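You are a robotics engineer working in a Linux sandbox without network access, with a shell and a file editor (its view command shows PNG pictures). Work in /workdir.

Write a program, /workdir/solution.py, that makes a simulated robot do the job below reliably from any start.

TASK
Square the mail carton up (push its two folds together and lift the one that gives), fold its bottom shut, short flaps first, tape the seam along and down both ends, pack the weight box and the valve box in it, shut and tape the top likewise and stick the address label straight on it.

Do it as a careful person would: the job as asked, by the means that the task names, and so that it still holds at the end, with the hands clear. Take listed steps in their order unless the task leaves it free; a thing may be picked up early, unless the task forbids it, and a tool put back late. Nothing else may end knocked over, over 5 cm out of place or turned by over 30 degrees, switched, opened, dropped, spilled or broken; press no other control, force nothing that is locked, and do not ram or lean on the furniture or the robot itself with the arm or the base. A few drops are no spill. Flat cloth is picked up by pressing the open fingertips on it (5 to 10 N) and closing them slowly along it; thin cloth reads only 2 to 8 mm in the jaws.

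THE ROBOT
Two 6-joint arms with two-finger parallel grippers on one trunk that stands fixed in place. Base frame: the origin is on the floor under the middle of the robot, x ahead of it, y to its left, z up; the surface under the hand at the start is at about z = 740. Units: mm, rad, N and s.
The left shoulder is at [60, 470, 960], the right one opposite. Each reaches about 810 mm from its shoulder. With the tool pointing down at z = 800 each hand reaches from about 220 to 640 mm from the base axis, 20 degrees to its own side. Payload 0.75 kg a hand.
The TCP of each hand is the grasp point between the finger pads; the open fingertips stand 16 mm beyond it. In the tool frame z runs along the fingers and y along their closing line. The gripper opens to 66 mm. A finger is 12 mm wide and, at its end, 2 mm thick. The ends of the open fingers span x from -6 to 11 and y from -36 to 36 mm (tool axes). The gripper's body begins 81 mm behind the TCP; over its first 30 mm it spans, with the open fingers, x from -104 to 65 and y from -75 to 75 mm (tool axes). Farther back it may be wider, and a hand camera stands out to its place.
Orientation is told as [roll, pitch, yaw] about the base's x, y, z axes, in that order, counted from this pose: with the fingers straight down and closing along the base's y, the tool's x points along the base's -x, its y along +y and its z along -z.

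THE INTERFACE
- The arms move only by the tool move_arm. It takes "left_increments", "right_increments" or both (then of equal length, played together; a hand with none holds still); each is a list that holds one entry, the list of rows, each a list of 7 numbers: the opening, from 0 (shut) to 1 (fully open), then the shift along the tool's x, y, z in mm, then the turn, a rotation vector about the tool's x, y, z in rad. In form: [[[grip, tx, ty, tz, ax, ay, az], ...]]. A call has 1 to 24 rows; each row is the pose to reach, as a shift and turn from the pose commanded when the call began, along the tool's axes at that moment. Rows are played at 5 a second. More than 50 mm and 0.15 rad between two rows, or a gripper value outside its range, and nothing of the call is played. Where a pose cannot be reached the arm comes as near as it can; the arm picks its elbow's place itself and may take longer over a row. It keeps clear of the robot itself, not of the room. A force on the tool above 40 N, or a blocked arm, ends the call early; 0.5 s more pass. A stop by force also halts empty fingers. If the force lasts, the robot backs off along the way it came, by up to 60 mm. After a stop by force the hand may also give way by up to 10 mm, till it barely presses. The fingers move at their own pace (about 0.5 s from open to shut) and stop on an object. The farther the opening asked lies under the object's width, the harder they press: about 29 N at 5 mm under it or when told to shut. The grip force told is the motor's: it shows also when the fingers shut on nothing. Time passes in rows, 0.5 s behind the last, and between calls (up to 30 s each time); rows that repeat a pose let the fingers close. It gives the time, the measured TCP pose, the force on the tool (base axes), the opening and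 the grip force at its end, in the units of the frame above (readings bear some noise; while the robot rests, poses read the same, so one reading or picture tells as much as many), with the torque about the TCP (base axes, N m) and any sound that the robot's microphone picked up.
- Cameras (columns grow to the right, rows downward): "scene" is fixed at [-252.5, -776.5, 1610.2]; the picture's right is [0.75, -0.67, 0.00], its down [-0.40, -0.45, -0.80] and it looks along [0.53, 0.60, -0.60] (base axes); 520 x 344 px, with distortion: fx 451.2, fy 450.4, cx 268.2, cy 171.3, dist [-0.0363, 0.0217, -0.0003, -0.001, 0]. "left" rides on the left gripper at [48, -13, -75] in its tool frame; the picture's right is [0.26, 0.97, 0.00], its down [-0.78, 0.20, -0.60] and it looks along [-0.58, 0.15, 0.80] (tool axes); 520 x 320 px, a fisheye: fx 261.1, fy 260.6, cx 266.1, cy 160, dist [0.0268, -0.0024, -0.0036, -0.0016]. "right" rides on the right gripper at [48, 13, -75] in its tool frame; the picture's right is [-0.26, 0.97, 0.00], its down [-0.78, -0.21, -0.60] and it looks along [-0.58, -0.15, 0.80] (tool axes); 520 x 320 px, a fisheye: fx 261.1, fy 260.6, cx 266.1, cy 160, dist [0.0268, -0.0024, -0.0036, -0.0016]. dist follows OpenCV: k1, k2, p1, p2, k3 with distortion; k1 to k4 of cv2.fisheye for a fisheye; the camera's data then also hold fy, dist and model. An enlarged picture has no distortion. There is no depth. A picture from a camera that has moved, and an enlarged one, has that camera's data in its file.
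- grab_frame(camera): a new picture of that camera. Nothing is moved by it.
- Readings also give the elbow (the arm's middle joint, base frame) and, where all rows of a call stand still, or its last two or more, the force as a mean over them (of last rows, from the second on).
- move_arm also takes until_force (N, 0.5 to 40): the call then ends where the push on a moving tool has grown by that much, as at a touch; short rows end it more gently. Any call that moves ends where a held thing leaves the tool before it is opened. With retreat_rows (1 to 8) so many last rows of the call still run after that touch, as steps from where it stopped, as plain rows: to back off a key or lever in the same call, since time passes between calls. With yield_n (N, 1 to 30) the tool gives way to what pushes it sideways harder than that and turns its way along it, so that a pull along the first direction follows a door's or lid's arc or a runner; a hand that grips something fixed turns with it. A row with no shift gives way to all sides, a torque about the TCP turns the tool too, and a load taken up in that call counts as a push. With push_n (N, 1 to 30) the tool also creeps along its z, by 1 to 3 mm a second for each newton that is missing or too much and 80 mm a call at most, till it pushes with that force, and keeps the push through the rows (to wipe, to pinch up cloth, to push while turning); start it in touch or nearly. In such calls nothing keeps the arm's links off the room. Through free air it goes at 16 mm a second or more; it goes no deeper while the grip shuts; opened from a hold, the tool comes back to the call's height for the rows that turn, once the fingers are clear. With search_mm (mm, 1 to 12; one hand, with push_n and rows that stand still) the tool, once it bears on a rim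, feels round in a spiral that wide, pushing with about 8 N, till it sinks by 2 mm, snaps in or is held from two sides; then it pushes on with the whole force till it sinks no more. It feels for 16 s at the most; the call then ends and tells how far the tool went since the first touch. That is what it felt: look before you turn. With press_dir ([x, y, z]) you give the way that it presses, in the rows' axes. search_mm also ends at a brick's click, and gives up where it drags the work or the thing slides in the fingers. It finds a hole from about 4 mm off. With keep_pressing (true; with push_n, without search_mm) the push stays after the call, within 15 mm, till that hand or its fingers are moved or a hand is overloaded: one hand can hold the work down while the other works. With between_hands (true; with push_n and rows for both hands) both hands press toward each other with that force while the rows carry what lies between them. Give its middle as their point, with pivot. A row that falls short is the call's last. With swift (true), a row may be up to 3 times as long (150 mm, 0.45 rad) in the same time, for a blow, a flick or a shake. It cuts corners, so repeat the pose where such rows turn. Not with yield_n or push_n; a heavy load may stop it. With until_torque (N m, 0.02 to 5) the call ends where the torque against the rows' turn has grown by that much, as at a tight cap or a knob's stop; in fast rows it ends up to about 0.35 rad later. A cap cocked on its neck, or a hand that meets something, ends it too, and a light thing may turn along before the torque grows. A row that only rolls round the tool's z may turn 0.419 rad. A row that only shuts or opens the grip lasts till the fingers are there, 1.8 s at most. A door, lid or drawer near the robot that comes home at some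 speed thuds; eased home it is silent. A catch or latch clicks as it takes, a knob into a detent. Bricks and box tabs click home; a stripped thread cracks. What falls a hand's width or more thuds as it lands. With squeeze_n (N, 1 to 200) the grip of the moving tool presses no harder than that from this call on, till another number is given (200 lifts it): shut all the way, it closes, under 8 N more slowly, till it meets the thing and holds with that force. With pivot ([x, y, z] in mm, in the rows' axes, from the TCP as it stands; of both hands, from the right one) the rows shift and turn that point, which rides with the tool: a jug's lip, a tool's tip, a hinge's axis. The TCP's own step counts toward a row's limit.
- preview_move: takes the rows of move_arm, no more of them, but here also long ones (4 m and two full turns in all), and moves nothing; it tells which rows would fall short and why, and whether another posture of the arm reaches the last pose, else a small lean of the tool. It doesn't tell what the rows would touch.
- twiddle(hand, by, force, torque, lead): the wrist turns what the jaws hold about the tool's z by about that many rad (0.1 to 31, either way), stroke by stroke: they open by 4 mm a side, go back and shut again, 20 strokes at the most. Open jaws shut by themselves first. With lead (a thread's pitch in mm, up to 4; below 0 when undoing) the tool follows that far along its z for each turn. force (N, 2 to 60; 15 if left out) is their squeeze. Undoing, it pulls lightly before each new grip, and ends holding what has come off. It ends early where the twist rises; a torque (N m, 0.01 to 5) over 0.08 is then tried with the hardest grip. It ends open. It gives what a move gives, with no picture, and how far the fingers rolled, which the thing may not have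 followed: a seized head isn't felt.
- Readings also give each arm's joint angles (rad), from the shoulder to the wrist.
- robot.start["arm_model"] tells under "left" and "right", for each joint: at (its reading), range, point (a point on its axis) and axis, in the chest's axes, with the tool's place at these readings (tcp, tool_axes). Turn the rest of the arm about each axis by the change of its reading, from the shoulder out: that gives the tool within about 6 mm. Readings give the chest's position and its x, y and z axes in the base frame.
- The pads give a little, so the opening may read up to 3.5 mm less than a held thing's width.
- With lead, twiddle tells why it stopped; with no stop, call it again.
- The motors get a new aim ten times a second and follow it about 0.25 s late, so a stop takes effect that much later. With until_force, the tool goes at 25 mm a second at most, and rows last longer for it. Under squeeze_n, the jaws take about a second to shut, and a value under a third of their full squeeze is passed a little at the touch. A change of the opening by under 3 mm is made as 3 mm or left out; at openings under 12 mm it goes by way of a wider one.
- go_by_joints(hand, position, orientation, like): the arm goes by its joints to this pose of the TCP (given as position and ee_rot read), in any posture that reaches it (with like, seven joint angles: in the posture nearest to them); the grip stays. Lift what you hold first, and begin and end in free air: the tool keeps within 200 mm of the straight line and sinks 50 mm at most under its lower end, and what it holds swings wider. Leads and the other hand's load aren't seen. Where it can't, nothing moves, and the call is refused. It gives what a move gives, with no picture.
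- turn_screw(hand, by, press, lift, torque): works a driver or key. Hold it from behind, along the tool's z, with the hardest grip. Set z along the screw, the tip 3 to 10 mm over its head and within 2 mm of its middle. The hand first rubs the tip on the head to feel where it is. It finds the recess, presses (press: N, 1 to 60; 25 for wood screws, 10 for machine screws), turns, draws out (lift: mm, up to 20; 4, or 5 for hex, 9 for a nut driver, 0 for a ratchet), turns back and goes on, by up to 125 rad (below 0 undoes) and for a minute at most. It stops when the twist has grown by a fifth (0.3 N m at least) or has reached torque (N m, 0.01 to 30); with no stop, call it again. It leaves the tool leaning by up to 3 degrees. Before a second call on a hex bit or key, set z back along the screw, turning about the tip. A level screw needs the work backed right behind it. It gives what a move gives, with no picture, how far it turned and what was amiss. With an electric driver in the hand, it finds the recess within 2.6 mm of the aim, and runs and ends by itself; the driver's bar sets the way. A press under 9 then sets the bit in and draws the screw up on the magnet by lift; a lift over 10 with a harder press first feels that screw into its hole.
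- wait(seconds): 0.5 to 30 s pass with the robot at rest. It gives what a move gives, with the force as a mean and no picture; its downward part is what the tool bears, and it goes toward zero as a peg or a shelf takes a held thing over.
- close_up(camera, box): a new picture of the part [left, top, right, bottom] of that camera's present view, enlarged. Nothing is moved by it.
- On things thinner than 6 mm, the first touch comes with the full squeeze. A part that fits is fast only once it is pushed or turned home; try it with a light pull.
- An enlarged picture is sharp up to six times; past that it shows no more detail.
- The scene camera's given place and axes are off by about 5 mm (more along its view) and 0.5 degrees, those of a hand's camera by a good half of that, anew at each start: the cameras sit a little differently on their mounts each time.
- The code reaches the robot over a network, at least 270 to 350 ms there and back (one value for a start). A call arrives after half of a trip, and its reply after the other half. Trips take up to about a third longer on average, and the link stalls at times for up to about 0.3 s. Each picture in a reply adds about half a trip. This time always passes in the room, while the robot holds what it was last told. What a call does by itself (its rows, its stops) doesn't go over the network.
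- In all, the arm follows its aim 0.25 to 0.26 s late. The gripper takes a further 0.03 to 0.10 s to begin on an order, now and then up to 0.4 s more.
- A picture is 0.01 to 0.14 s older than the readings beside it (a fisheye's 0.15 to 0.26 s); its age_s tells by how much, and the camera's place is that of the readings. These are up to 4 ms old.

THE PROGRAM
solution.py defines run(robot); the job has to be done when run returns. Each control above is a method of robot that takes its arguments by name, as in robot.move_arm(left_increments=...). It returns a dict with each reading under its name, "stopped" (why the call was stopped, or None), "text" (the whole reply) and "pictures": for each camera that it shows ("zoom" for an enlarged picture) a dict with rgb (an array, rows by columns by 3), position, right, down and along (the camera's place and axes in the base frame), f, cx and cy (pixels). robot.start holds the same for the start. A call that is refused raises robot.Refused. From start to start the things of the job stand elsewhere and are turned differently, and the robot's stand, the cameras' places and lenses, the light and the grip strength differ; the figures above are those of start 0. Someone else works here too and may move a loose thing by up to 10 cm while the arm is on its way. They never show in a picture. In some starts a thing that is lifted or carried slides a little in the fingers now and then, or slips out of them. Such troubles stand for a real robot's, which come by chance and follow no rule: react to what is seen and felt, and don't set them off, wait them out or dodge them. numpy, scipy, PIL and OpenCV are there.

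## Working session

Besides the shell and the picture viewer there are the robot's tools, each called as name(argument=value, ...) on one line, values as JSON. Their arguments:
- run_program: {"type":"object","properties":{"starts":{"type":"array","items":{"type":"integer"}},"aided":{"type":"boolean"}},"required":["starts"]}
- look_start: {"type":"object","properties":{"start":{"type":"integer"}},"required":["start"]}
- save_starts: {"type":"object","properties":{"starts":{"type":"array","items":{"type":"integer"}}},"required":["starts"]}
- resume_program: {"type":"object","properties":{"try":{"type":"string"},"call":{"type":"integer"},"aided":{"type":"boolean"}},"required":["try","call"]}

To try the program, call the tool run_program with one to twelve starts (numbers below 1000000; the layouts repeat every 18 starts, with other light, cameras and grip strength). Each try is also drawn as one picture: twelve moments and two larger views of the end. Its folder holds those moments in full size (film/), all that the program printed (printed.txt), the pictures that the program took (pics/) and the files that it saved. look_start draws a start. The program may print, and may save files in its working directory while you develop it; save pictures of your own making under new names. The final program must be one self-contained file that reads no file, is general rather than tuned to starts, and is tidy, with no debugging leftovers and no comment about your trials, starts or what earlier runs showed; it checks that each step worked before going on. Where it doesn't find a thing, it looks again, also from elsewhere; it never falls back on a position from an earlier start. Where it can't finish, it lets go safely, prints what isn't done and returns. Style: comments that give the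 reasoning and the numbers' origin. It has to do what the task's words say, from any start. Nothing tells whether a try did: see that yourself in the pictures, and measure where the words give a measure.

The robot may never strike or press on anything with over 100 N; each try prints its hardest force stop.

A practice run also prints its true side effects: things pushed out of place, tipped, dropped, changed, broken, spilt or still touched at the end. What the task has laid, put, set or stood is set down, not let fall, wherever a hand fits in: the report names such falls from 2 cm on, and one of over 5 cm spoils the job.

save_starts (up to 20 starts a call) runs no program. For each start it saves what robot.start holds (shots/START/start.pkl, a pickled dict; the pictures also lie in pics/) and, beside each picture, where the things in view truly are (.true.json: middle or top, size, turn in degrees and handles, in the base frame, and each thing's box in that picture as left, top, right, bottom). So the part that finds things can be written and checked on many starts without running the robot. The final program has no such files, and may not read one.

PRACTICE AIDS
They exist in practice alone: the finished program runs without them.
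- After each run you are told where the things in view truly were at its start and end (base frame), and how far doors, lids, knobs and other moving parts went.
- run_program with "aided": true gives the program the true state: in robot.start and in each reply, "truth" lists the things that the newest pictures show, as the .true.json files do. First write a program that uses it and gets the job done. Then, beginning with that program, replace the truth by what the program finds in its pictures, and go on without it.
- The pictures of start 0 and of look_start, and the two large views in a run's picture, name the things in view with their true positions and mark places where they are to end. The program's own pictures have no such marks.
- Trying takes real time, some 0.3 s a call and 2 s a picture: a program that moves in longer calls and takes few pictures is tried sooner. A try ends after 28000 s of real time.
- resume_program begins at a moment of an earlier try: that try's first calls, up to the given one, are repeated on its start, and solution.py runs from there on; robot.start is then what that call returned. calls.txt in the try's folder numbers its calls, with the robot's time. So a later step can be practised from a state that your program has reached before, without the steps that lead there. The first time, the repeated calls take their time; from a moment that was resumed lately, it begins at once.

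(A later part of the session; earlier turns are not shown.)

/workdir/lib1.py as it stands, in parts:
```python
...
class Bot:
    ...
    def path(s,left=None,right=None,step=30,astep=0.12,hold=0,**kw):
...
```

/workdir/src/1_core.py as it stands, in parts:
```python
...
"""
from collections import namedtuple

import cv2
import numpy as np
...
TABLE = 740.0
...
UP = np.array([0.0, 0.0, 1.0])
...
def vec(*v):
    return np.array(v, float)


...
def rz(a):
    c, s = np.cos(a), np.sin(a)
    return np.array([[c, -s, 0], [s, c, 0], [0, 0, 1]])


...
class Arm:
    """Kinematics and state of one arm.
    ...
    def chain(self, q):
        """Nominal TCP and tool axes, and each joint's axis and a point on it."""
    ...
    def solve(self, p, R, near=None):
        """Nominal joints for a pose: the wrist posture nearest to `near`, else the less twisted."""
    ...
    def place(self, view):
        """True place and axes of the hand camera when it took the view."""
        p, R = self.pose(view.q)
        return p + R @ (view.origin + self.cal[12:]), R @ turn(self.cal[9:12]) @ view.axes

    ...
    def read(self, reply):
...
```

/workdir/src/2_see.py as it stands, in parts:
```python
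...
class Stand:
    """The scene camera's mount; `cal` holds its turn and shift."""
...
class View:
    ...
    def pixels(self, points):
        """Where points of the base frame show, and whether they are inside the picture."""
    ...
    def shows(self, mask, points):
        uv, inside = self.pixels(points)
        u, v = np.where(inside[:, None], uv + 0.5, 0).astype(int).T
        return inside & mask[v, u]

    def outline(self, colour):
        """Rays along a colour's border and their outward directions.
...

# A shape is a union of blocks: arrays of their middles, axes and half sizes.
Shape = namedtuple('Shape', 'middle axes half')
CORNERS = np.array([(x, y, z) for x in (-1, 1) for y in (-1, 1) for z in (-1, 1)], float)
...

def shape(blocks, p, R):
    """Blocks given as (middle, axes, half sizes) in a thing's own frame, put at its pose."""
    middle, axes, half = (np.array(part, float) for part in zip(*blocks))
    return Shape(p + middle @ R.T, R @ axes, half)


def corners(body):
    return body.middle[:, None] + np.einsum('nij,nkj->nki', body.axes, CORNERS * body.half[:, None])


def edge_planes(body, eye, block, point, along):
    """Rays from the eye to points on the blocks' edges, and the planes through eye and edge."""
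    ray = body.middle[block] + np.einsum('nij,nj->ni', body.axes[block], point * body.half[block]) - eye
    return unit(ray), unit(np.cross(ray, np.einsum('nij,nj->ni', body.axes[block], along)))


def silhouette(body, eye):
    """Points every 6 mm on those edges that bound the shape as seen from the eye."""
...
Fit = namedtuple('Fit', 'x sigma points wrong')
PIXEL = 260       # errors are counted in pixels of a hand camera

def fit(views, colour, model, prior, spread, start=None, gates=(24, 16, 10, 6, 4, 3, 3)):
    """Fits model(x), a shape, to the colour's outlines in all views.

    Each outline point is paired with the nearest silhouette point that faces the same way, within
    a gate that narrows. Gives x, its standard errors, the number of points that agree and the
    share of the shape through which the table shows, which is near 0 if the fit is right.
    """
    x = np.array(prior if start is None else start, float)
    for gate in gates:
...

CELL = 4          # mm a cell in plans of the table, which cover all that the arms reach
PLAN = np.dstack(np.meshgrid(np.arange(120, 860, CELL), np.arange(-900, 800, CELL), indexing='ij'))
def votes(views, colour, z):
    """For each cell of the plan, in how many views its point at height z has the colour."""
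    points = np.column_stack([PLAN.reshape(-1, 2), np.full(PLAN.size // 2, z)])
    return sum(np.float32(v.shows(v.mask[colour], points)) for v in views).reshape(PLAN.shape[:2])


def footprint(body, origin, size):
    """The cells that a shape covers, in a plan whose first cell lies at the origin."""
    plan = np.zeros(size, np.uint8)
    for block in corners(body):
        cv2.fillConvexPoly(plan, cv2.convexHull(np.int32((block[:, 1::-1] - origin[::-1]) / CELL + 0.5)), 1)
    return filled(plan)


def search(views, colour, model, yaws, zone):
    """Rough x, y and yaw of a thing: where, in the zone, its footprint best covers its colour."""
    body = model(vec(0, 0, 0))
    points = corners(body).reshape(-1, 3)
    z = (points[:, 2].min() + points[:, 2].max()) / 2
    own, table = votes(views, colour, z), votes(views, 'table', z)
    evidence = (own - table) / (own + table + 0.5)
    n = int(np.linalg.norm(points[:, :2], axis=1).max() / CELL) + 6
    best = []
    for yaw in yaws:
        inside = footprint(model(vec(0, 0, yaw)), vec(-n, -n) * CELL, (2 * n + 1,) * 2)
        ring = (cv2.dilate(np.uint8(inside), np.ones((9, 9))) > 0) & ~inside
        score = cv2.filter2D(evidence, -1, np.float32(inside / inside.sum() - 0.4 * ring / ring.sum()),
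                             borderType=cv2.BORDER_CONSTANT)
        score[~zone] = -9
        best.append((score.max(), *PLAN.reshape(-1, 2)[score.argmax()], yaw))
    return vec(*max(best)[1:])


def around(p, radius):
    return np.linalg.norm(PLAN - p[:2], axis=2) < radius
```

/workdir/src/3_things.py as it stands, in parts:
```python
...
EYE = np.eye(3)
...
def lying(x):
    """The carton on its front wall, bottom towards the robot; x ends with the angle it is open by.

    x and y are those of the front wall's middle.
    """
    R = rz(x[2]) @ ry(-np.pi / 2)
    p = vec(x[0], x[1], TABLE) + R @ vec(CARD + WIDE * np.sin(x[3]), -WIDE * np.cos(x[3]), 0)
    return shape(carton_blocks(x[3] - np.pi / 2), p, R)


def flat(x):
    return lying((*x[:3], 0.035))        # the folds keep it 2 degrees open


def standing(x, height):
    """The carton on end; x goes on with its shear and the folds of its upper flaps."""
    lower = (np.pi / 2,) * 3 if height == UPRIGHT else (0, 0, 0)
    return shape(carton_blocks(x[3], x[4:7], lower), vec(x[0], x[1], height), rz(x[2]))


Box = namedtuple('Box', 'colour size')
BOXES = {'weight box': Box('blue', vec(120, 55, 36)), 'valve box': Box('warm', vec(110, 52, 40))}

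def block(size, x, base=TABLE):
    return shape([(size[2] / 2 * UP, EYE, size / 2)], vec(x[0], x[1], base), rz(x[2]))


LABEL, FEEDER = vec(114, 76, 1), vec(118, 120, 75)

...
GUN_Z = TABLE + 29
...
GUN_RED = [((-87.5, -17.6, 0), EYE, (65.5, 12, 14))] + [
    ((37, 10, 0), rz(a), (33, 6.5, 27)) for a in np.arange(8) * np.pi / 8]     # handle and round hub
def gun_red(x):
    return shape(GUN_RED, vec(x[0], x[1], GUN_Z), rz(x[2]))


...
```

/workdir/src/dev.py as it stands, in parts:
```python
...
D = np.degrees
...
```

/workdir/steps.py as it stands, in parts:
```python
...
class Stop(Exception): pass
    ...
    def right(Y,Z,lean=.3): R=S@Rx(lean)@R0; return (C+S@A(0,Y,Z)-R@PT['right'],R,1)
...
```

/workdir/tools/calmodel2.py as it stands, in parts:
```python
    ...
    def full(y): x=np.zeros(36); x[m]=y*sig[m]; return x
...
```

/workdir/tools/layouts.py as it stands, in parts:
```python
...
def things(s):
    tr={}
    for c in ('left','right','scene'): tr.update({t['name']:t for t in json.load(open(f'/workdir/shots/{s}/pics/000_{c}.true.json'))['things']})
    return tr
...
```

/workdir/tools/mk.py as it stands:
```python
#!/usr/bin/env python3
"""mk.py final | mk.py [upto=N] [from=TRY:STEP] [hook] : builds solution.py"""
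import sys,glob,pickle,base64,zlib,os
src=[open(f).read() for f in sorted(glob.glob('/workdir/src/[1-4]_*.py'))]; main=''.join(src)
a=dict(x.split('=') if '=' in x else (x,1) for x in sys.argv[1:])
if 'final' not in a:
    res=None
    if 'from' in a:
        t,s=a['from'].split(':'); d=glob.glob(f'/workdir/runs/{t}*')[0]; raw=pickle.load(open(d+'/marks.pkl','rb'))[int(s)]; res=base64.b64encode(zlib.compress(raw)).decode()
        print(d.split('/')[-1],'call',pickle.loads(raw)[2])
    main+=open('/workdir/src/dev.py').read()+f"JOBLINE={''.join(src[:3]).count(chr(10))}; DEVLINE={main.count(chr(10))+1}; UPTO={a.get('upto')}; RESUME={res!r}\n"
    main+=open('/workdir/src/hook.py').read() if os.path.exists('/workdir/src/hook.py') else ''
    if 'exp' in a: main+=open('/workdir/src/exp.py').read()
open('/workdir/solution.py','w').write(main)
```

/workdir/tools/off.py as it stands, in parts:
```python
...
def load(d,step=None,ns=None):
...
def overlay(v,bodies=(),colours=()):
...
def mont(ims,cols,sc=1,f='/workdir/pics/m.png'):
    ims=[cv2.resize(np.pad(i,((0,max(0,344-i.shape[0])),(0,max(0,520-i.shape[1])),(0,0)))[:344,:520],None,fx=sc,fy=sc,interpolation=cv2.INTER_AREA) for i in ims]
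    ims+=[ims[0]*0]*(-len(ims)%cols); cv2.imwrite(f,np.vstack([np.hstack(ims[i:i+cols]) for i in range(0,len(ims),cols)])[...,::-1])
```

```bash
cd /workdir; mkdir -p pics; cat > tools/t1.py <<'E'
from off import *
def calib(V,M,gates=(40,30,24,16,10,6,4,3,3)):
    t0=time.time()
    x0=search(V,'warm',flat,np.radians(np.arange(-40,56,5)),around(vec(420,-100),300))
    def model(x):
        M['left'].cal,M['right'].cal,M['stand' if 'stand' in M else 'scene'].cal=x[3:18],x[18:33],x[33:]
        return flat(x)
    f=fit(V,'warm',model,np.r_[x0,np.zeros(36)],np.r_[50,50,.3,Arm.SPREAD,Arm.SPREAD,Stand.SPREAD],gates=gates)
    return x0,f,time.time()-t0
if __name__=='__main__':
  for s in range(9):
    V,M,T=load(f'066_start{s}'); x0,f,dt=calib(V,M); t=T['mail carton']; tr=vec(*t['centre'][:2],np.radians(t['yaw']+90))
    print(s,'rough',(x0-tr)*(1,1,57.3),'fit',(f.x[:3]-tr)*(1,1,57.3),'sig',f.sigma[:3]*(1,1,57.3),f.points,'%.2f'%f.wrong,'%.0fs'%dt,D(f.x[3:9]),f.x[9:12],D(f.x[18:24]),f.x[24:27])
    pickle.dump(f.x,open(f'/tmp/cal{s}.pkl','wb'))
E
cd tools; python3 t1.py
```

```text
0 rough [-1.  6.  0.] fit [-5.9 -2.9 -0.4] sig [3.2 3.6 0.3] 2873 0.00 3s [ 0.6  0.   0.2 -2.1  0.6  5. ] [-0.3  1.   0.1] [-0.1  0.4  0.   0.4  0.9 -1.2] [-0.4 -3.1  2.2]
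1 rough [-2.  3.  5.] fit [-2.1 -1.1 -0.2] sig [3.5 3.5 0.3] 2785 0.00 3s [-0.6 -0.4  0.3  1.8  0.1  4.8] [-0.6 -0.6 -5.2] [-0.1 -0.3  0.1 -0.2  1.8 -0.4] [ 1.8  0.4 -2.2]
2 rough [-6. -1.  0.] fit [ 7.6  0.7 -0. ] sig [3.3 3.7 0.3] 2878 0.00 3s [ 0.6 -0.2  0.2 -1.7 -2.3 -0.7] [-1.6  3.  -3. ] [-0.4 -0.3  0.1  1.7 -1.5  0.8] [ 1.9 -1.1 -1.4]
3 rough [-2.  3.  0.] fit [-3.3  0.1 -0.3] sig [3.3 3.5 0.3] 3120 0.01 3s [-1.5 -0.3  0.2  4.4  0.   2.4] [-1.  -1.2 -5.5] [-0.7 -0.1  0.1  1.2  1.6  0.1] [1.2 1.5 0.1]
4 rough [-2.  1.  0.] fit [ 1.4 -0.4 -0.2] sig [3.2 3.7 0.3] 2875 0.00 3s [ 0.  -0.3 -0.2 -0.2 -0.2 -2.1] [-0.8  2.  -4.8] [-0.2  0.3  0.2  0.3 -0.5  0.3] [1.  0.  3.8]
5 rough [ 8. -2.  0.] fit [-2.3  0.6  0.1] sig [3.2 3.4 0.3] 2689 0.00 3s [-0.5  0.4  0.2  1.8  0.3  6.3] [-0.  -0.8  1.2] [ 0.4 -0.3  0.1 -0.4  1.5 -3.5] [ 2.8 -0.3 -1.7]
6 rough [-2.  3.  0.] fit [ 1.3 -1.2 -0.2] sig [3.2 3.4 0.3] 3166 0.01 3s [ 0.  -0.8  0.3 -0.1 -0.5 -0. ] [-1.2 -0.3 -5.8] [ 0.4 -0.4  0.5 -1.4 -0.1  0.8] [ 1.9 -1.5 -1.2]
7 rough [-1. -6. -2.] fit [ 0.1 -1.1 -0.1] sig [3.2 3.5 0.3] 3053 0.00 3s [-0.5 -0.2 -0.1  1.6  0.8 -1.1] [ 0.7 -0.7 -4.9] [-0.9 -0.  -0.1  2.4  0.8 -1.6] [ 0.7 -1.5 -0.1]
8 rough [2. 2. 0.] fit [ 1.7 -3.9 -0.2] sig [3.1 3.5 0.3] 3279 0.01 3s [ 0.6 -0.7  0.3 -2.7 -1.   0. ] [ 0.1  2.1 -4.7] [-0.   0.2 -0.4  0.3 -0.2  1.9] [-1.2 -4.6 -1.1]
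```

```bash
cd /workdir; cat > tools/t2.py <<'E'
from off import *
def setup(s):
    V,M,T=load(f'066_start{s}'); x=pickle.load(open(f'/tmp/cal{s}.pkl','rb')); M['left'].cal,M['right'].cal,M['scene'].cal=x[3:18],x[18:33],x[33:]
    t=T['mail carton']; tr=vec(*t['centre'][:2],np.radians(t['yaw']+90))
    def g(name,dy=0):
        t=T[name]; p=rz(x[2]-tr[2])@vec(*(vec(*t['centre'][:2])-tr[:2]),0); return vec(*(x[:2]+p[:2]),np.radians(t['yaw']+dy)+x[2]-tr[2])
    return V,M,T,x,g
def err(a,b,per=np.pi): d=a[:3]-b[:3]; d[2]=D((d[2]+per/2)%per-per/2); return d
if __name__=='__main__':
  for s in range(9):
    V,M,T,x,g=setup(s); o=f'{s}'
    under=cv2.dilate(np.uint8(footprint(flat(x),PLAN[0,0],PLAN.shape[:2])),np.ones((9,9)))>0
    for n,b in BOXES.items():
        m=lambda x:block(b.size,x); x0=search(V,b.colour,m,np.radians(np.arange(0,180,10)),~under&around(vec(350,150),400)); f=fit(V,b.colour,m,x0,vec(20,20,.3),gates=(12,8,5,3,3))
        o+=f' | {n[0]} {err(x0,g(n))} {err(f.x,g(n))} {f.points} {f.wrong:.2f}'
    x0=search(V,'white',label,np.radians(np.arange(-60,61,6)),around(vec(520,130),260)); f=fit(V,'white',label,x0,vec(20,20,.3),gates=(12,8,5,3,3)); n='address label'
    o+=f' | L {err(x0,g(n,90))} {err(f.x,g(n,90))} {f.points} {f.wrong:.2f}'
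    x0=search(V,'red',gun_red,np.radians(np.arange(-60,61,6)),around(vec(440,-560),300)); f=fit(V,'red',gun_red,x0,vec(20,20,.3),gates=(12,8,5,3,3)); n='red tape gun'
    o+=f' | G {err(x0,g(n))} {err(f.x,g(n))} {f.points} {f.wrong:.2f}'
    print(' '.join(o.split()))
    if s==3: mont([overlay(v,[gun_red(g(n))],['red']) for v in V if v.mask['red'].sum()>600][:6],3)
E
cd tools; python3 t2.py
```

```text
0 | w [-1.9 2.2 -1.6] [-1.8 1.9 0.3] 430 0.00 | v [-3.7 0.2 -1.6] [-1.5 1.6 0.7] 563 0.00 | L [-3.3 5.3 3.4] [-2.7 3.6 0.2] 360 0.00 | G [8.4 3.6 0.4] [5. 2.2 1.6] 704 0.00
1 | w [0.9 1.1 6.2] [-0.1 0.7 -0.4] 366 0.00 | v [-0.6 5. -5.8] [-0.4 0.3 0. ] 547 0.00 | L [-1.8 -0.4 0.2] [-3. 2.3 0.1] 377 0.00 | G [-4.4 5. 2.2] [-0.5 0.4 -2.3] 434 0.00
2 | w [ 0.4 -0.7 -6. ] [-1.5 0.7 0.2] 430 0.00 | v [-2.6 2.3 2. ] [-1.2 0.3 0.8] 519 0.00 | L [-2.7 -2.6 0. ] [-4.3 2.1 0.1] 387 0.00 | G [-3.4 3.3 2. ] [2.2 0.3 0.9] 466 0.00
3 | w [ 1.7 1.1 -2.7] [-0.9 0.2 0.2] 432 0.00 | v [-3.1 0.3 -3.7] [ 0.4 0.3 -0.1] 384 0.00 | L [-1. -1.4 0.3] [-3.7 1.9 0.4] 312 0.00 | G [-2.2 3.8 2.3] [ 0. -1. -1.6] 437 0.00
4 | w [-0. 0.1 1.2] [-1.5 0.1 0.5] 388 0.00 | v [ 0.6 4. -0.8] [-1.3 -0.2 0.1] 362 0.00 | L [-1.2 -3.2 0.2] [-3.1 2.9 1.2] 127 0.00 | G [0. 2.3 2.2] [0.7 1.1 1.1] 569 0.00
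5 | w [3. 1.3 3.9] [0.3 0.9 0.3] 385 0.00 | v [ 0.8 2.4 -4.1] [-0.5 2. -0.1] 515 0.00 | L [ 1.8 -0.2 2.9] [-0.7 0.8 0.4] 193 0.09 | G [4.3 1. 0.9] [0.5 0.7 0.9] 451 0.00
6 | w [-1.2 -1. 3.2] [-2.1 1.1 0.4] 457 0.00 | v [-2.1 0.8 -3.8] [-0.9 1.9 -0.3] 423 0.00 | L [-1.1 -0.4 0.2] [-2.4 1.3 0.1] 577 0.00 | G [0.2 5.1 2.2] [1.3 1.7 1.8] 372 0.00
7 | w [-0.3 3.1 4.1] [-0.9 1.2 -0.1] 373 0.00 | v [-2.3 2.9 -3.9] [-0.8 0.9 -0.4] 515 0.00 | L [-0.4 -2.8 -1.9] [-3.8 0.9 -0.5] 274 0.00 | G [-2.7 2.1 1.1] [-0.5 -2.2 -0.3] 523 0.00
8 | w [0.3 0.9 2.2] [-2.2 0.1 -0.5] 507 0.00 | v [1.5 2.5 0.2] [-1.6 1.4 -0.1] 503 0.00 | L [-3.6 1.5 3.2] [-2.9 0.3 0.2] 337 0.00 | G [3.9 2. 1.2] [0.6 2.1 1.5] 448 0.00
```

View /workdir/pics/m.png

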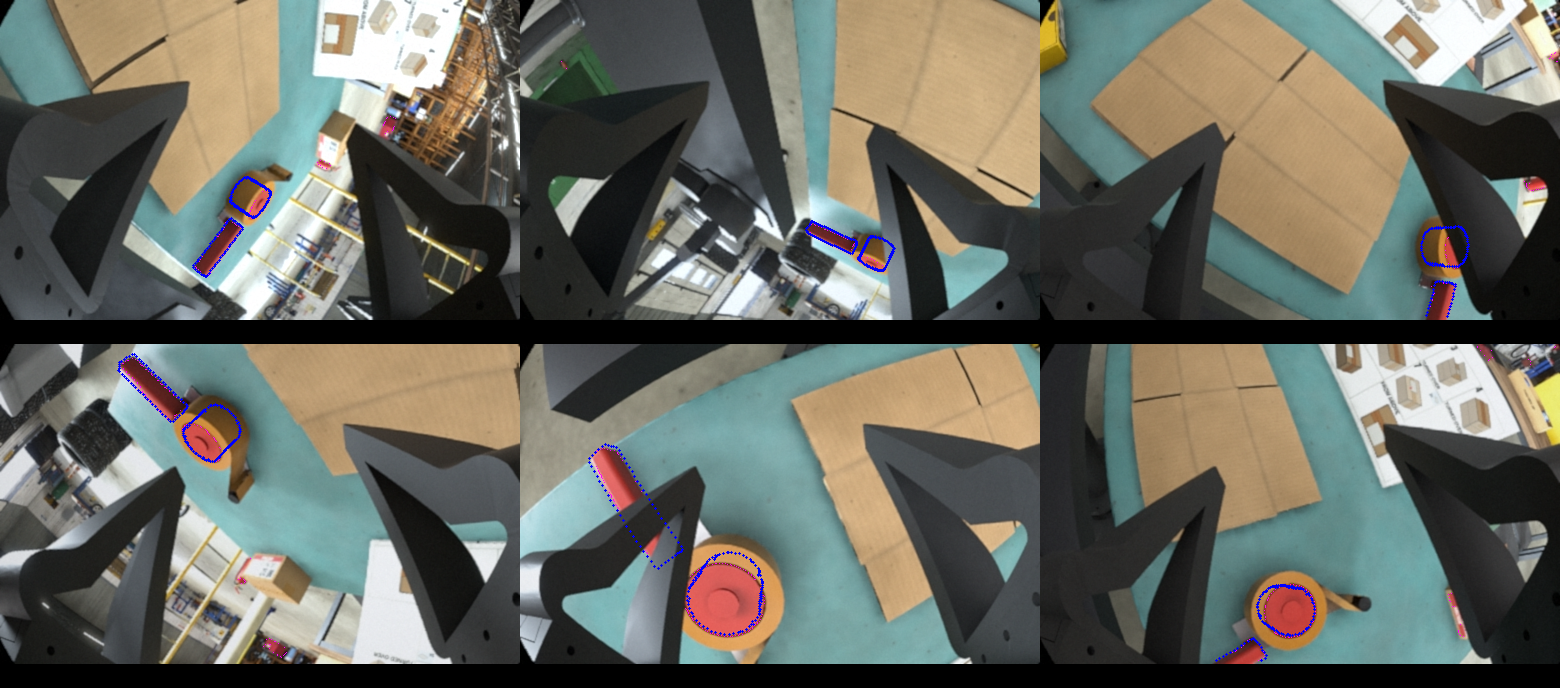

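```bash
cd /workdir; python3 - <<'E'
s=open('src/2_see.py').read()
a=s.index("def fit(views"); b=s.index("CELL = 4")
new='''def fit(views, model, prior, spread, start=None, gates=(12, 8, 5, 3, 3)):
    """Fits model(x), a list of shapes, to the outlines of their colours in all views.

    Each outline point is paired with the nearest silhouette point that faces the same way, within
    a gate that narrows. Gives x, its standard errors, the number of points that agree and the
    share of the shapes through which the table shows, which is near 0 if the fit is right.
    """
    x = np.array(prior if start is None else start, float)
    for gate in gates:
        pairs = []
        for (n, body), view in product(enumerate(model(x)), views):
            rays, normals = view.outline(body.colour)
            eye, axes = view.place()
            edges = silhouette(body, eye)
            if len(rays) and len(edges[0]):
                ray, normal = (a @ axes for a in edge_planes(body, eye, *edges))
                scale = PIXEL if view.fisheye else 2 * PIXEL      # the scene camera is farther off
                far, k = cKDTree(np.hstack([ray * scale, normal * gate])).query(
                    np.hstack([rays * scale, normals * gate]))
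                near = (far < gate + 3) & (np.einsum('ni,ni->n', normal[k], normals) > 0.8)
                if near.any():
                    pairs.append((n, view, rays[near] * scale, [e[k[near]] for e in edges]))

        def errors(x):
            bodies, places = model(x), {view: view.place() for view in views}
            return np.concatenate([[]] + [
                np.einsum('ni,ni->n', edge_planes(bodies[n], places[view][0], *edges)[1] @ places[view][1], rays)
                for n, view, rays, edges in pairs])

        error = errors(x)
        slopes = np.column_stack([(errors(x + d) - error) * 1e3 for d in np.diag(spread) / 1e3])
        # The points of one outline share their errors, so an outline counts for 40 of them at most.
        trust = np.concatenate([[]] + [np.full(len(pair[2]), 40 / (40 + len(pair[2]))) for pair in pairs])
        change = np.zeros(len(x))
        for _ in range(4):
            weight = trust / (1 + ((error + slopes @ change) * 3 / gate) ** 2) * min(1, 6 / gate) ** 2
            normal_matrix = slopes.T @ (slopes * weight[:, None]) + np.eye(len(x))
            change = -np.linalg.solve(normal_matrix, slopes.T @ (weight * error) + (x - prior) / spread)
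        x = x + change * spread
    table = own = 0.1
    for body, view in product(model(x), views):
        inner = (body.middle[:, None] + 0.75 * (corners(body) - body.middle[:, None])).reshape(-1, 3)
        table += view.shows(view.mask['table'], inner).sum()
        own += view.shows(view.mask[body.colour], inner).sum()
    return Fit(x, np.sqrt(np.diag(np.linalg.inv(normal_matrix))) * spread,
               int((np.abs(error + slopes @ change) < 1.5).sum()), table / (table + own))


'''
s=s[:a]+new+s[b:]
s=s.replace("""# A shape is a union of blocks: arrays of their middles, axes and half sizes.
Shape = namedtuple('Shape', 'middle axes half')""","""# A shape is a union of blocks: arrays of their middles, axes and half sizes.
Shape = namedtuple('Shape', 'middle axes half colour')""")
s=s.replace("def shape(blocks, p, R):","def shape(blocks, p, R, colour=None):").replace("return Shape(p + middle @ R.T, R @ axes, half)","return Shape(p + middle @ R.T, R @ axes, half, colour)")
s=s.replace("def search(views, colour, model, yaws, zone):","def search(views, model, yaws, zone):").replace("own, table = votes(views, colour, z), votes(views, 'table', z)","own, table = votes(views, body.colour, z), votes(views, 'table', z)")
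open('src/2_see.py','w').write(s)
s=open('src/1_core.py').read()
s=s.replace("from collections import namedtuple\n","from collections import namedtuple\nfrom itertools import product\n")
open('src/1_core.py','w').write(s)
s=open('src/3_things.py').read()
s=s.replace("np.pi / 2), p, R)","np.pi / 2), p, R, 'warm')").replace("vec(x[0], x[1], height), rz(x[2]))","vec(x[0], x[1], height), rz(x[2]), 'warm')")
s=s.replace("""def block(size, x, base=TABLE):
    return shape([(size[2] / 2 * UP, EYE, size / 2)], vec(x[0], x[1], base), rz(x[2]))


LABEL, FEEDER = vec(114, 76, 1), vec(118, 120, 75)""","""def block(box, x, base=TABLE):
    return shape([(box.size[2] / 2 * UP, EYE, box.size / 2)], vec(x[0], x[1], base), rz(x[2]), box.colour)


LABEL, FEEDER = Box('white', vec(114, 76, 1)), vec(118, 120, 75)""")
s=s.replace("return shape(GUN_RED, vec(x[0], x[1], GUN_Z), rz(x[2]))","return shape(GUN_RED, vec(x[0], x[1], GUN_Z), rz(x[2]), 'red')")
open('src/3_things.py','w').write(s)
E
cat > tools/t3.py <<'E'
from off import *
def tru(T,name,dy=0): t=T[name]; return vec(*t['centre'][:2],np.radians(t['yaw']+dy))
if __name__=='__main__':
  for s in range(9):
    V,M,T=load(f'066_start{s}'); c=pickle.load(open(f'/tmp/cal{s}.pkl','rb'))
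    def model(x):
        M['left'].cal,M['right'].cal,M['scene'].cal=x[:15],x[15:30],x[30:36]; e=x[51:]
        b=flat(x[36:39]); h=b.half.copy(); m=b.middle.copy()
        h[:,1]+=e[0]; k=np.arange(12)%3>0; h[k,2]+=e[1]; m[:,2]+=e[2]
        G=[((-87.5+e[7],-17.6+e[8],e[9]),EYE,(65.5+e[10],12+e[11],14+e[12]))]+[((37+e[13],10+e[14],24+e[15]),rz(a),(37+e[16],7.4,.5)) for a in np.arange(8)*np.pi/8]
        return [Shape(m,b.axes,h,'warm')]+[block(Box(B.colour,B.size+vec(e[3],e[3],e[4])),x[39+3*i:42+3*i]) for i,B in enumerate(BOXES.values())]+[block(Box('white',LABEL.size+vec(e[5],e[5],0)),x[45:48],814.5+e[6]),shape(G,vec(*x[48:50],GUN_Z),rz(x[50]),'red')]
    pr=np.r_[np.zeros(36),tru(T,'mail carton',90),tru(T,'weight box'),tru(T,'valve box'),tru(T,'address label',90),tru(T,'red tape gun'),np.zeros(17)]
    st=pr.copy(); st[:36]=c[3:]
    f=fit(V,model,pr,np.r_[Arm.SPREAD,Arm.SPREAD,Stand.SPREAD,[.3,.3,.005]*5,[3]*17],st,gates=(12,8,5,3,3,3))
    x=f.x; print(s,f.points,'L',x[6:9],x[12:15],'R',x[21:24],x[27:30],'carton',x[51:54],'box',x[54:56],'lab',x[56:58],'gun',x[58:64],x[64:68])
E
cd tools; python3 t3.py
```

```text
0 5442 L [ 3.8  1.1 -1.8] [-1.9  3.7  2.8] R [ 5.7 -0.9  0.7] [-1.3 -1.9 -5.7] carton [-0.2 -0.  -1.3] box [-0.5 -3.8] lab [ 2.  -2.4] gun [ 1.7 -0.2  0.2 -1.9 -2.1  0.5] [ 0.7 -0.9 -0.5 -1.1]
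1 5163 L [ 0.8 -0.8 -4.1] [-2.8  1.9  5.5] R [ 4.7  0.8 -3.6] [-1.1 -3.2 -2.5] carton [-0.7  0.1 -0.4] box [-0.7 -3.1] lab [ 1.6 -1.6] gun [-0.8  2.4  0.5 -2.8 -2.6 -1. ] [-1.6  1.2  0.8 -0.9]
2 5432 L [-7.   3.  -3.1] [-4.7  3.7 -2.6] R [-6.4 -0.8 -1. ] [ 5.2  1.4 -3.4] carton [-0.4  0.1  0.1] box [-0.9 -2.9] lab [ 3.2 -2.3] gun [-1.5  1.2  1.4 -3.  -1.7 -2. ] [-1.9  0.9  2.  -0.9]
3 5363 L [ 0.2 -2.6 -4.8] [-4.8  0.   1.1] R [ 6.5 -0.3 -0.7] [-4.4  1.5  0.4] carton [-0.4 -0.3  0. ] box [-0.6 -3.3] lab [ 3.  -2.4] gun [ 0.3  1.4  1.6 -3.6 -2.  -1.4] [-0.5  1.   1.8 -1.1]
4 5027 L [-1.9  0.9 -4.3] [1.4 5.3 1.2] R [ 0.7 -0.1  0.9] [-2.3 -0.6 -1.3] carton [-0.4 -0.3 -1.1] box [-0.6 -4.2] lab [ 5.1 -2.6] gun [ 0.2  0.5 -0.4 -2.  -1.7 -0.4] [-0.9  0.1 -0.2 -1.2]
5 4636 L [ 2.2 -1.4  0.5] [-0.6  2.1 -1.6] R [ 4.  -0.7 -3.9] [-0.7 -1.4  1.8] carton [-0.4  0.3 -1. ] box [-0.7 -3. ] lab [ 4.8 -0.5] gun [-0.7  0.6  0.5 -2.5 -1.4 -0.3] [-1.1  0.2  0.8 -1.1]
6 5664 L [-1.3  0.6 -5. ] [-2.1  0.6  2.2] R [ 1.  -0.6 -2. ] [-5.3  1.3  2.6] carton [-0.6  0.1 -0.3] box [-0.7 -3.5] lab [ 2.7 -0.3] gun [-1.8 -0.3 -1.  -3.9 -2.3 -0.5] [-1.3  0.2  0.6 -1.1]
7 5547 L [ 1.4 -0.7 -5.4] [-3.4  5.2 -3.7] R [ 1.3 -1.1 -0.7] [-0.1 -1.2 -4. ] carton [-0.4 -0.2 -0. ] box [-1.3 -2.8] lab [ 2.8 -2.4] gun [-0.8  0.9  1.6 -2.8 -1.6 -0.3] [-2.   0.4  1.7 -0.9]
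8 5692 L [-2.9  3.6 -5. ] [-0.8 -2.6  0.8] R [-1.9 -1.6 -3.1] [ 0.5 -1.  -1.4] carton [-0.7 -0.1 -0.2] box [-0.8 -3.2] lab [ 3.6 -0.9] gun [-0.7  0.2 -0.8 -3.1 -1.7 -0.6] [-0.8  0.1  0.8 -1. ]
```

```bash
cd /workdir; cat > tools/t4.py <<'E'
from off import *
from t3 import tru
FL={'left':np.zeros(4),'right':np.zeros(4)}; _g={}
def G(arm,q):
    k=q.tobytes()
    if k not in _g:
        _,R,axes,points=arm.chain(q); hand=points[3]+90*R[:,2]-15*R[:,0]; ms=((.8,hand),(.6,points[3]),(.9,points[2]))
        _g[k]=vec(0,*[-axes[j]@np.cross(sum(m*(c-points[j]) for m,c in (ms if j<3 else ms[:1])),UP)*9.81e-3 for j in (1,2,3,4)],0)
    return _g[k]
def pose(self,q):
    p,R=self.chain(q+self.cal[:6]+G(self,q)*np.r_[0,FL[self.name],0])[:2]; return p+self.cal[6:9],R
Arm.pose=pose
for s in range(9):
    V,M,T=load(f'066_start{s}'); c=pickle.load(open(f'/tmp/cal{s}.pkl','rb'))
    def model(x):
        M['left'].cal,M['right'].cal,M['scene'].cal=x[:15],x[15:30],x[30:36]; FL['left']=FL['right']=x[48:52]
        b=flat(x[36:39]); h=b.half.copy(); m=b.middle.copy(); h[:,1]-=.4; m[:,2]-=.4
        return [Shape(m,b.axes,h,'warm')]+[block(Box(B.colour,B.size-vec(.7,.7,3.3)),x[39+3*i:42+3*i]) for i,B in enumerate(BOXES.values())]+[block(Box('white',LABEL.size+vec(3,3,0)),x[45:48],813)]
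    pr=np.r_[np.zeros(36),tru(T,'mail carton',90),tru(T,'weight box'),tru(T,'valve box'),tru(T,'address label',90),np.zeros(4)]
    st=pr.copy(); st[:36]=c[3:]
    f=fit(V,model,pr,np.r_[Arm.SPREAD,Arm.SPREAD,Stand.SPREAD,[.3,.3,.005]*4,.004,.006,.02,.02],st,gates=(12,8,5,3,3,3))
    x=f.x; print(s,f.points,'L',x[6:9],x[12:15],'R',x[21:24],x[27:30],'flex',x[48:]*1000,f.sigma[48:]*1000)
E
cd tools; python3 t4.py
```

```text
0 4394 L [ 2.5  1.1 -3.2] [-2.3  2.8  2.9] R [ 6.4 -0.8 -0. ] [-1.  -1.8 -5.9] flex [ 0.6 -0.7 -3.7  5.6] [0.2 0.9 1.5 2. ]
1 4348 L [ 0.2 -1.3 -3.7] [-3.   1.6  6.1] R [ 4.6  0.7 -2.9] [-1.4 -2.9 -1.7] flex [ 0.2 -1.6  2.7  7.8] [0.2 0.8 1.5 1.8]
2 4557 L [-7.8  3.2 -1.7] [-4.7  3.5 -2.1] R [-7.  -0.6 -2. ] [ 5.5  1.6 -2.1] flex [ 0.1 -0.9  0.5  9.7] [0.2 0.8 1.5 1.9]
3 4508 L [-0.2 -2.5 -3.2] [-5.1  0.2  1. ] R [ 6.4 -0.5 -0.7] [-4.4  1.8  0.4] flex [-0.2 -1.2  0.5  2.6] [0.2 0.8 1.5 1.9]
4 4126 L [-2.3  0.4 -2.8] [1.1 4.1 1.8] R [0.6 0.6 3. ] [-2.6  0.  -1.8] flex [ 0.5 -3.4  2.7  8.7] [0.2 0.9 1.9 2.2]
5 4042 L [ 1.8 -0.9 -0.2] [-1.1  2.2 -0.4] R [ 3.8  0.1 -2.6] [-1.5 -1.7  2.8] flex [0.4 0.6 0.5 8. ] [0.2 0.8 1.8 2.1]
6 5095 L [-1.1  0.5 -5.7] [-2.2  0.7  2.4] R [ 0.4 -0.4 -2.3] [-5.5  1.   2.5] flex [ 0.2 -0.6 -0.8  1.6] [0.2 0.7 1.4 2. ]
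7 4614 L [ 0.4 -0.6 -3.1] [-3.5  4.6 -2.9] R [ 1.1 -1.1 -0.2] [-0.1 -1.  -2.9] flex [ 0.1 -1.4  2.3 11. ] [0.2 0.8 1.5 2. ]
8 5049 L [-3.2  4.  -4.9] [-1.  -2.6  0.4] R [-2.4 -1.6 -3.6] [ 0.4 -0.8 -2.1] flex [-0.  -0.4 -2.8 -0.9] [0.2 0.7 1.3 2. ]
```

```bash
cd /workdir
python3 tools/layouts.py; python3 - <<'E'
import sys; sys.path.insert(0,'/workdir/tools')
from layouts import things
for s in range(18):
    t=things(s); f=lambda k,d=0:('%d,%d,%d'%(*t[k]['centre'][:2],t[k]['yaw']+d)) if k in t else '-'
    print(s,'C',f('mail carton',90),'W',f('weight box'),'V',f('valve box'),'L',f('address label',90),'G',f('red tape gun'),'E',f('leaflet',90))
E
```

```text
0 C 361,-46,5 W 398,185,102 V 276,158,-118 L 548,103,33 G - E -
1 C 390,-115,0 W 392,224,154 V 342,80,106 L 515,130,0 G - E -
2 C 390,-115,0 W 400,64,26 V 287,93,-92 L 515,130,0 G - E -
3 C 390,-115,0 W 420,183,-107 V 277,147,64 L 515,130,0 G - E -
4 C - W 406,116,19 V 373,236,-99 L 615,180,0 G - E -
5 C 380,-94,15 W 400,222,-134 V 362,101,174 L 637,123,-27 G - E -
6 C 390,-215,0 W 355,58,87 V 280,20,-86 L 515,30,0 G - E -
7 C 413,-110,-3 W 408,106,16 V 266,86,-86 L 528,152,-4 G - E -
8 C 442,-198,25 W 445,63,-62 V 324,25,-70 L 585,51,15 G - E -
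9 C 372,-240,-1 W 263,119,-79 V 293,-25,91 L 487,9,32 G 463,-683,19 E 726,-311,-17
10 C - W 363,66,84 V 259,-11,-98 L 487,87,13 G - E -
11 C 374,-161,19 W 400,108,-105 V 284,93,-54 L 502,153,8 G - E 710,-152,11
12 C - W 445,105,-110 V 322,81,-76 L 576,209,15 G - E -
13 C 414,18,-19 W 336,238,-97 V 222,144,-97 L 439,237,23 G 337,-403,17 E 750,-130,-1
14 C 474,-75,2 W 413,220,-70 V 265,31,-89 L 541,166,-16 G - E -
15 C 440,-15,0 W 448,301,141 V 328,313,105 L 565,230,0 G - E -
16 C 447,-146,31 W 490,116,75 V 373,102,-76 L 654,144,-2 G - E -
17 C 381,-145,37 W 376,64,58 V 257,77,102 L 541,78,1 G 477,-543,37 E -
```

View /workdir/pics/m.png

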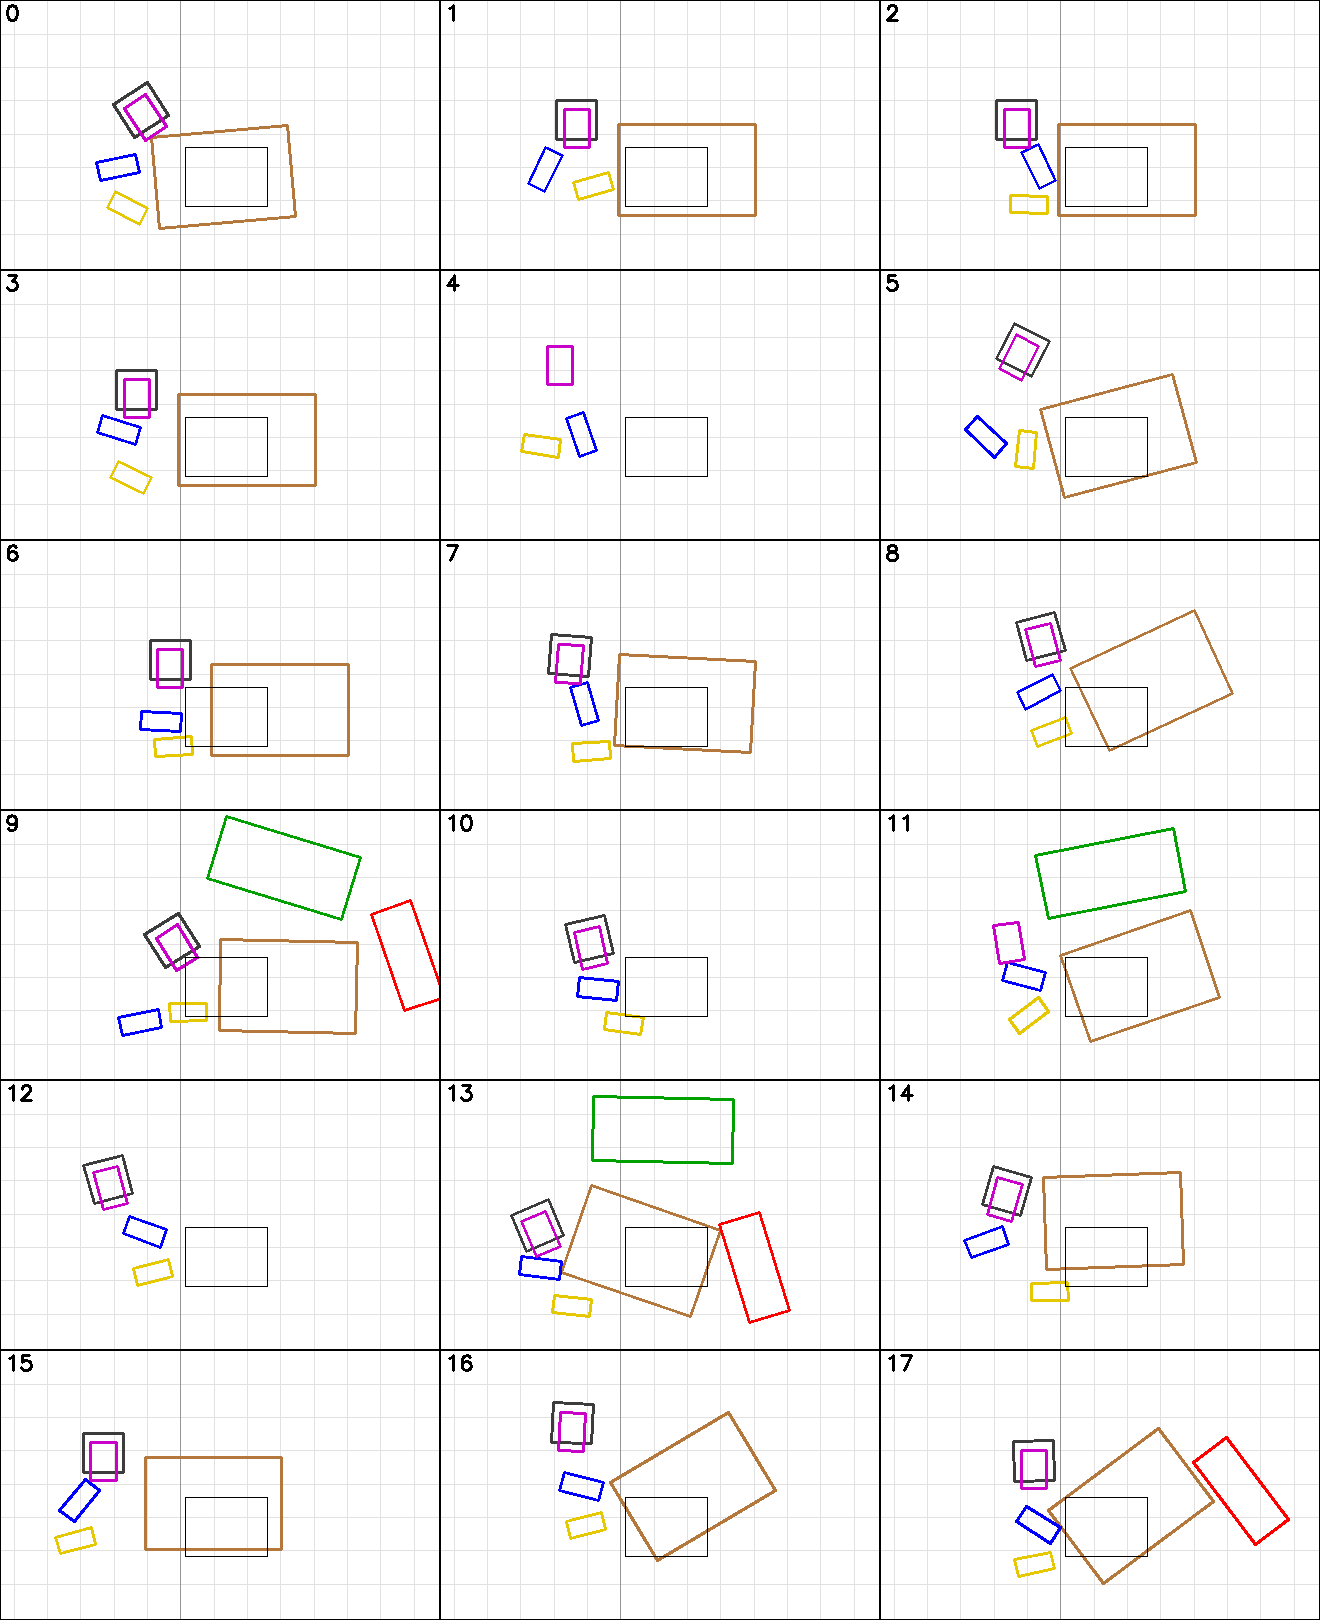

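```bash
cd /workdir; python3 tools/mk.py; cat > tools/t5.py <<'E'
from off import *
from t2 import setup
ims=[]
for s in range(9):
    V,M,T,x,g=setup(s); P=np.column_stack([PLAN.reshape(-1,2),np.full(PLAN.size//2,TABLE)])
    tb=votes(V,'table',TABLE); 
    other=sum(np.float32(v.shows(~v.mask['table']&~v.dark,P)) for v in V).reshape(tb.shape)
    im=np.dstack([np.clip(other*60,0,255),np.clip(tb*60,0,255),np.clip(tb*255,0,255)]).astype(np.uint8)
    im[::25]//=2; im[:,::25]//=2
    ims.append(np.pad(im[::-1,::-1],((0,4),(0,4),(0,0)),constant_values=255))
cv2.imwrite('/workdir/pics/m.png',np.vstack([np.hstack(ims[i:i+3]) for i in range(0,9,3)])[...,::-1])
E
cd tools; python3 t5.py
```

```text
(no output)
```

View /workdir/pics/m.png

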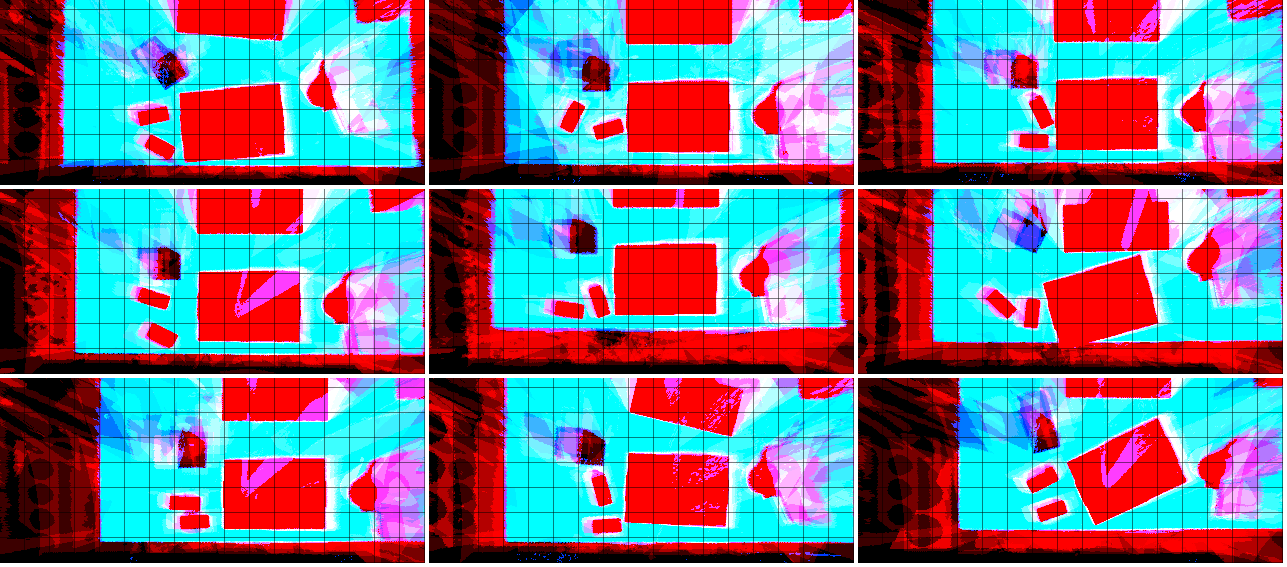

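```bash
cd /workdir; cat > tools/t6.py <<'E'
from off import *
from t2 import setup
for s in range(9):
    V,M,T,x,g=setup(s); o=f'{s}'
    G=np.array([(a,b,0) for a in np.linspace(-.7,.7,7) for b in np.linspace(-.7,.7,5)])
    for cam in M:
        for n,P in (('V',vec(*g('valve box')[:2],778)+(G*(55,26,0))@rz(g('valve box')[2]).T),('C',vec(*x[:2],748)+(G*(130,110,0))@rz(x[2]).T)):
            H=[]
            for v in V:
                if v.cam!=cam: continue
                uv,ok=v.pixels(P); u,w=(uv[ok]+.5).astype(int).T; k=~v.dark[w,u]; H.append(v.hue[w[k],u[k]])
            H=np.vstack(H)
            if len(H)>10: o+=f' {cam[0]}{n} gr%.2f bg %.2f..%.2f'%(np.median(H[:,0]),*np.percentile(H[:,1],[10,90]))
    print(o)
E
cd tools; python3 t6.py
```

```text
0 lV gr-0.08 bg -0.98..-0.79 lC gr-0.19 bg -0.32..-0.30 rV gr-0.05 bg -0.99..-0.69 rC gr-0.18 bg -0.32..-0.29 sV gr-0.01 bg -0.94..-0.79 sC gr-0.16 bg -0.31..-0.22
1 lV gr0.04 bg -0.77..-0.24 lC gr-0.11 bg -0.32..-0.27 rV gr-0.07 bg -1.05..-0.29 rC gr-0.20 bg -0.33..-0.28 sV gr0.04 bg -0.14..0.02
2 lV gr-0.15 bg -1.43..-0.94 lC gr-0.18 bg -0.34..-0.29 rV gr-0.22 bg -1.59..-0.92 rC gr-0.20 bg -0.34..-0.29 sV gr-0.23 bg -1.57..-0.48 sC gr-0.20 bg -0.34..0.03
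3 lV gr-0.14 bg -1.41..-0.83 lC gr-0.18 bg -0.33..-0.29 rV gr-0.22 bg -1.59..-0.92 rC gr-0.21 bg -0.34..-0.30 sV gr-0.21 bg -1.58..-1.18 sC gr-0.20 bg -0.35..-0.32
4 lV gr-0.04 bg -1.00..-0.73 lC gr-0.16 bg -0.32..-0.30 rV gr-0.20 bg -1.52..-0.47 rC gr-0.18 bg -0.34..-0.29 sV gr-0.21 bg -1.33..-1.01 sC gr-0.24 bg -0.35..-0.31
5 lV gr0.00 bg -0.79..-0.56 lC gr-0.16 bg -0.32..-0.30 rV gr-0.06 bg -1.13..-0.43 rC gr-0.18 bg -0.33..-0.30 sV gr-0.02 bg -0.89..-0.68 sC gr-0.17 bg -0.32..-0.30
6 lV gr-0.16 bg -1.33..-0.97 lC gr-0.17 bg -0.34..-0.29 rV gr-0.27 bg -1.83..-1.18 rC gr-0.22 bg -0.35..-0.32 sV gr-0.23 bg -1.61..-1.32 sC gr-0.20 bg -0.35..-0.31
7 lV gr-0.06 bg -0.97..-0.71 lC gr-0.18 bg -0.33..-0.29 rV gr-0.21 bg -1.51..-1.25 rC gr-0.20 bg -0.34..-0.30 sV gr-0.16 bg -1.23..-1.06 sC gr-0.21 bg -0.33..-0.30
8 lV gr-0.04 bg -0.92..-0.70 lC gr-0.17 bg -0.32..-0.29 rV gr-0.18 bg -1.51..-0.83 rC gr-0.18 bg -0.33..-0.30 sV gr-0.14 bg -1.20..-0.87 sC gr-0.19 bg -0.34..-0.28
```

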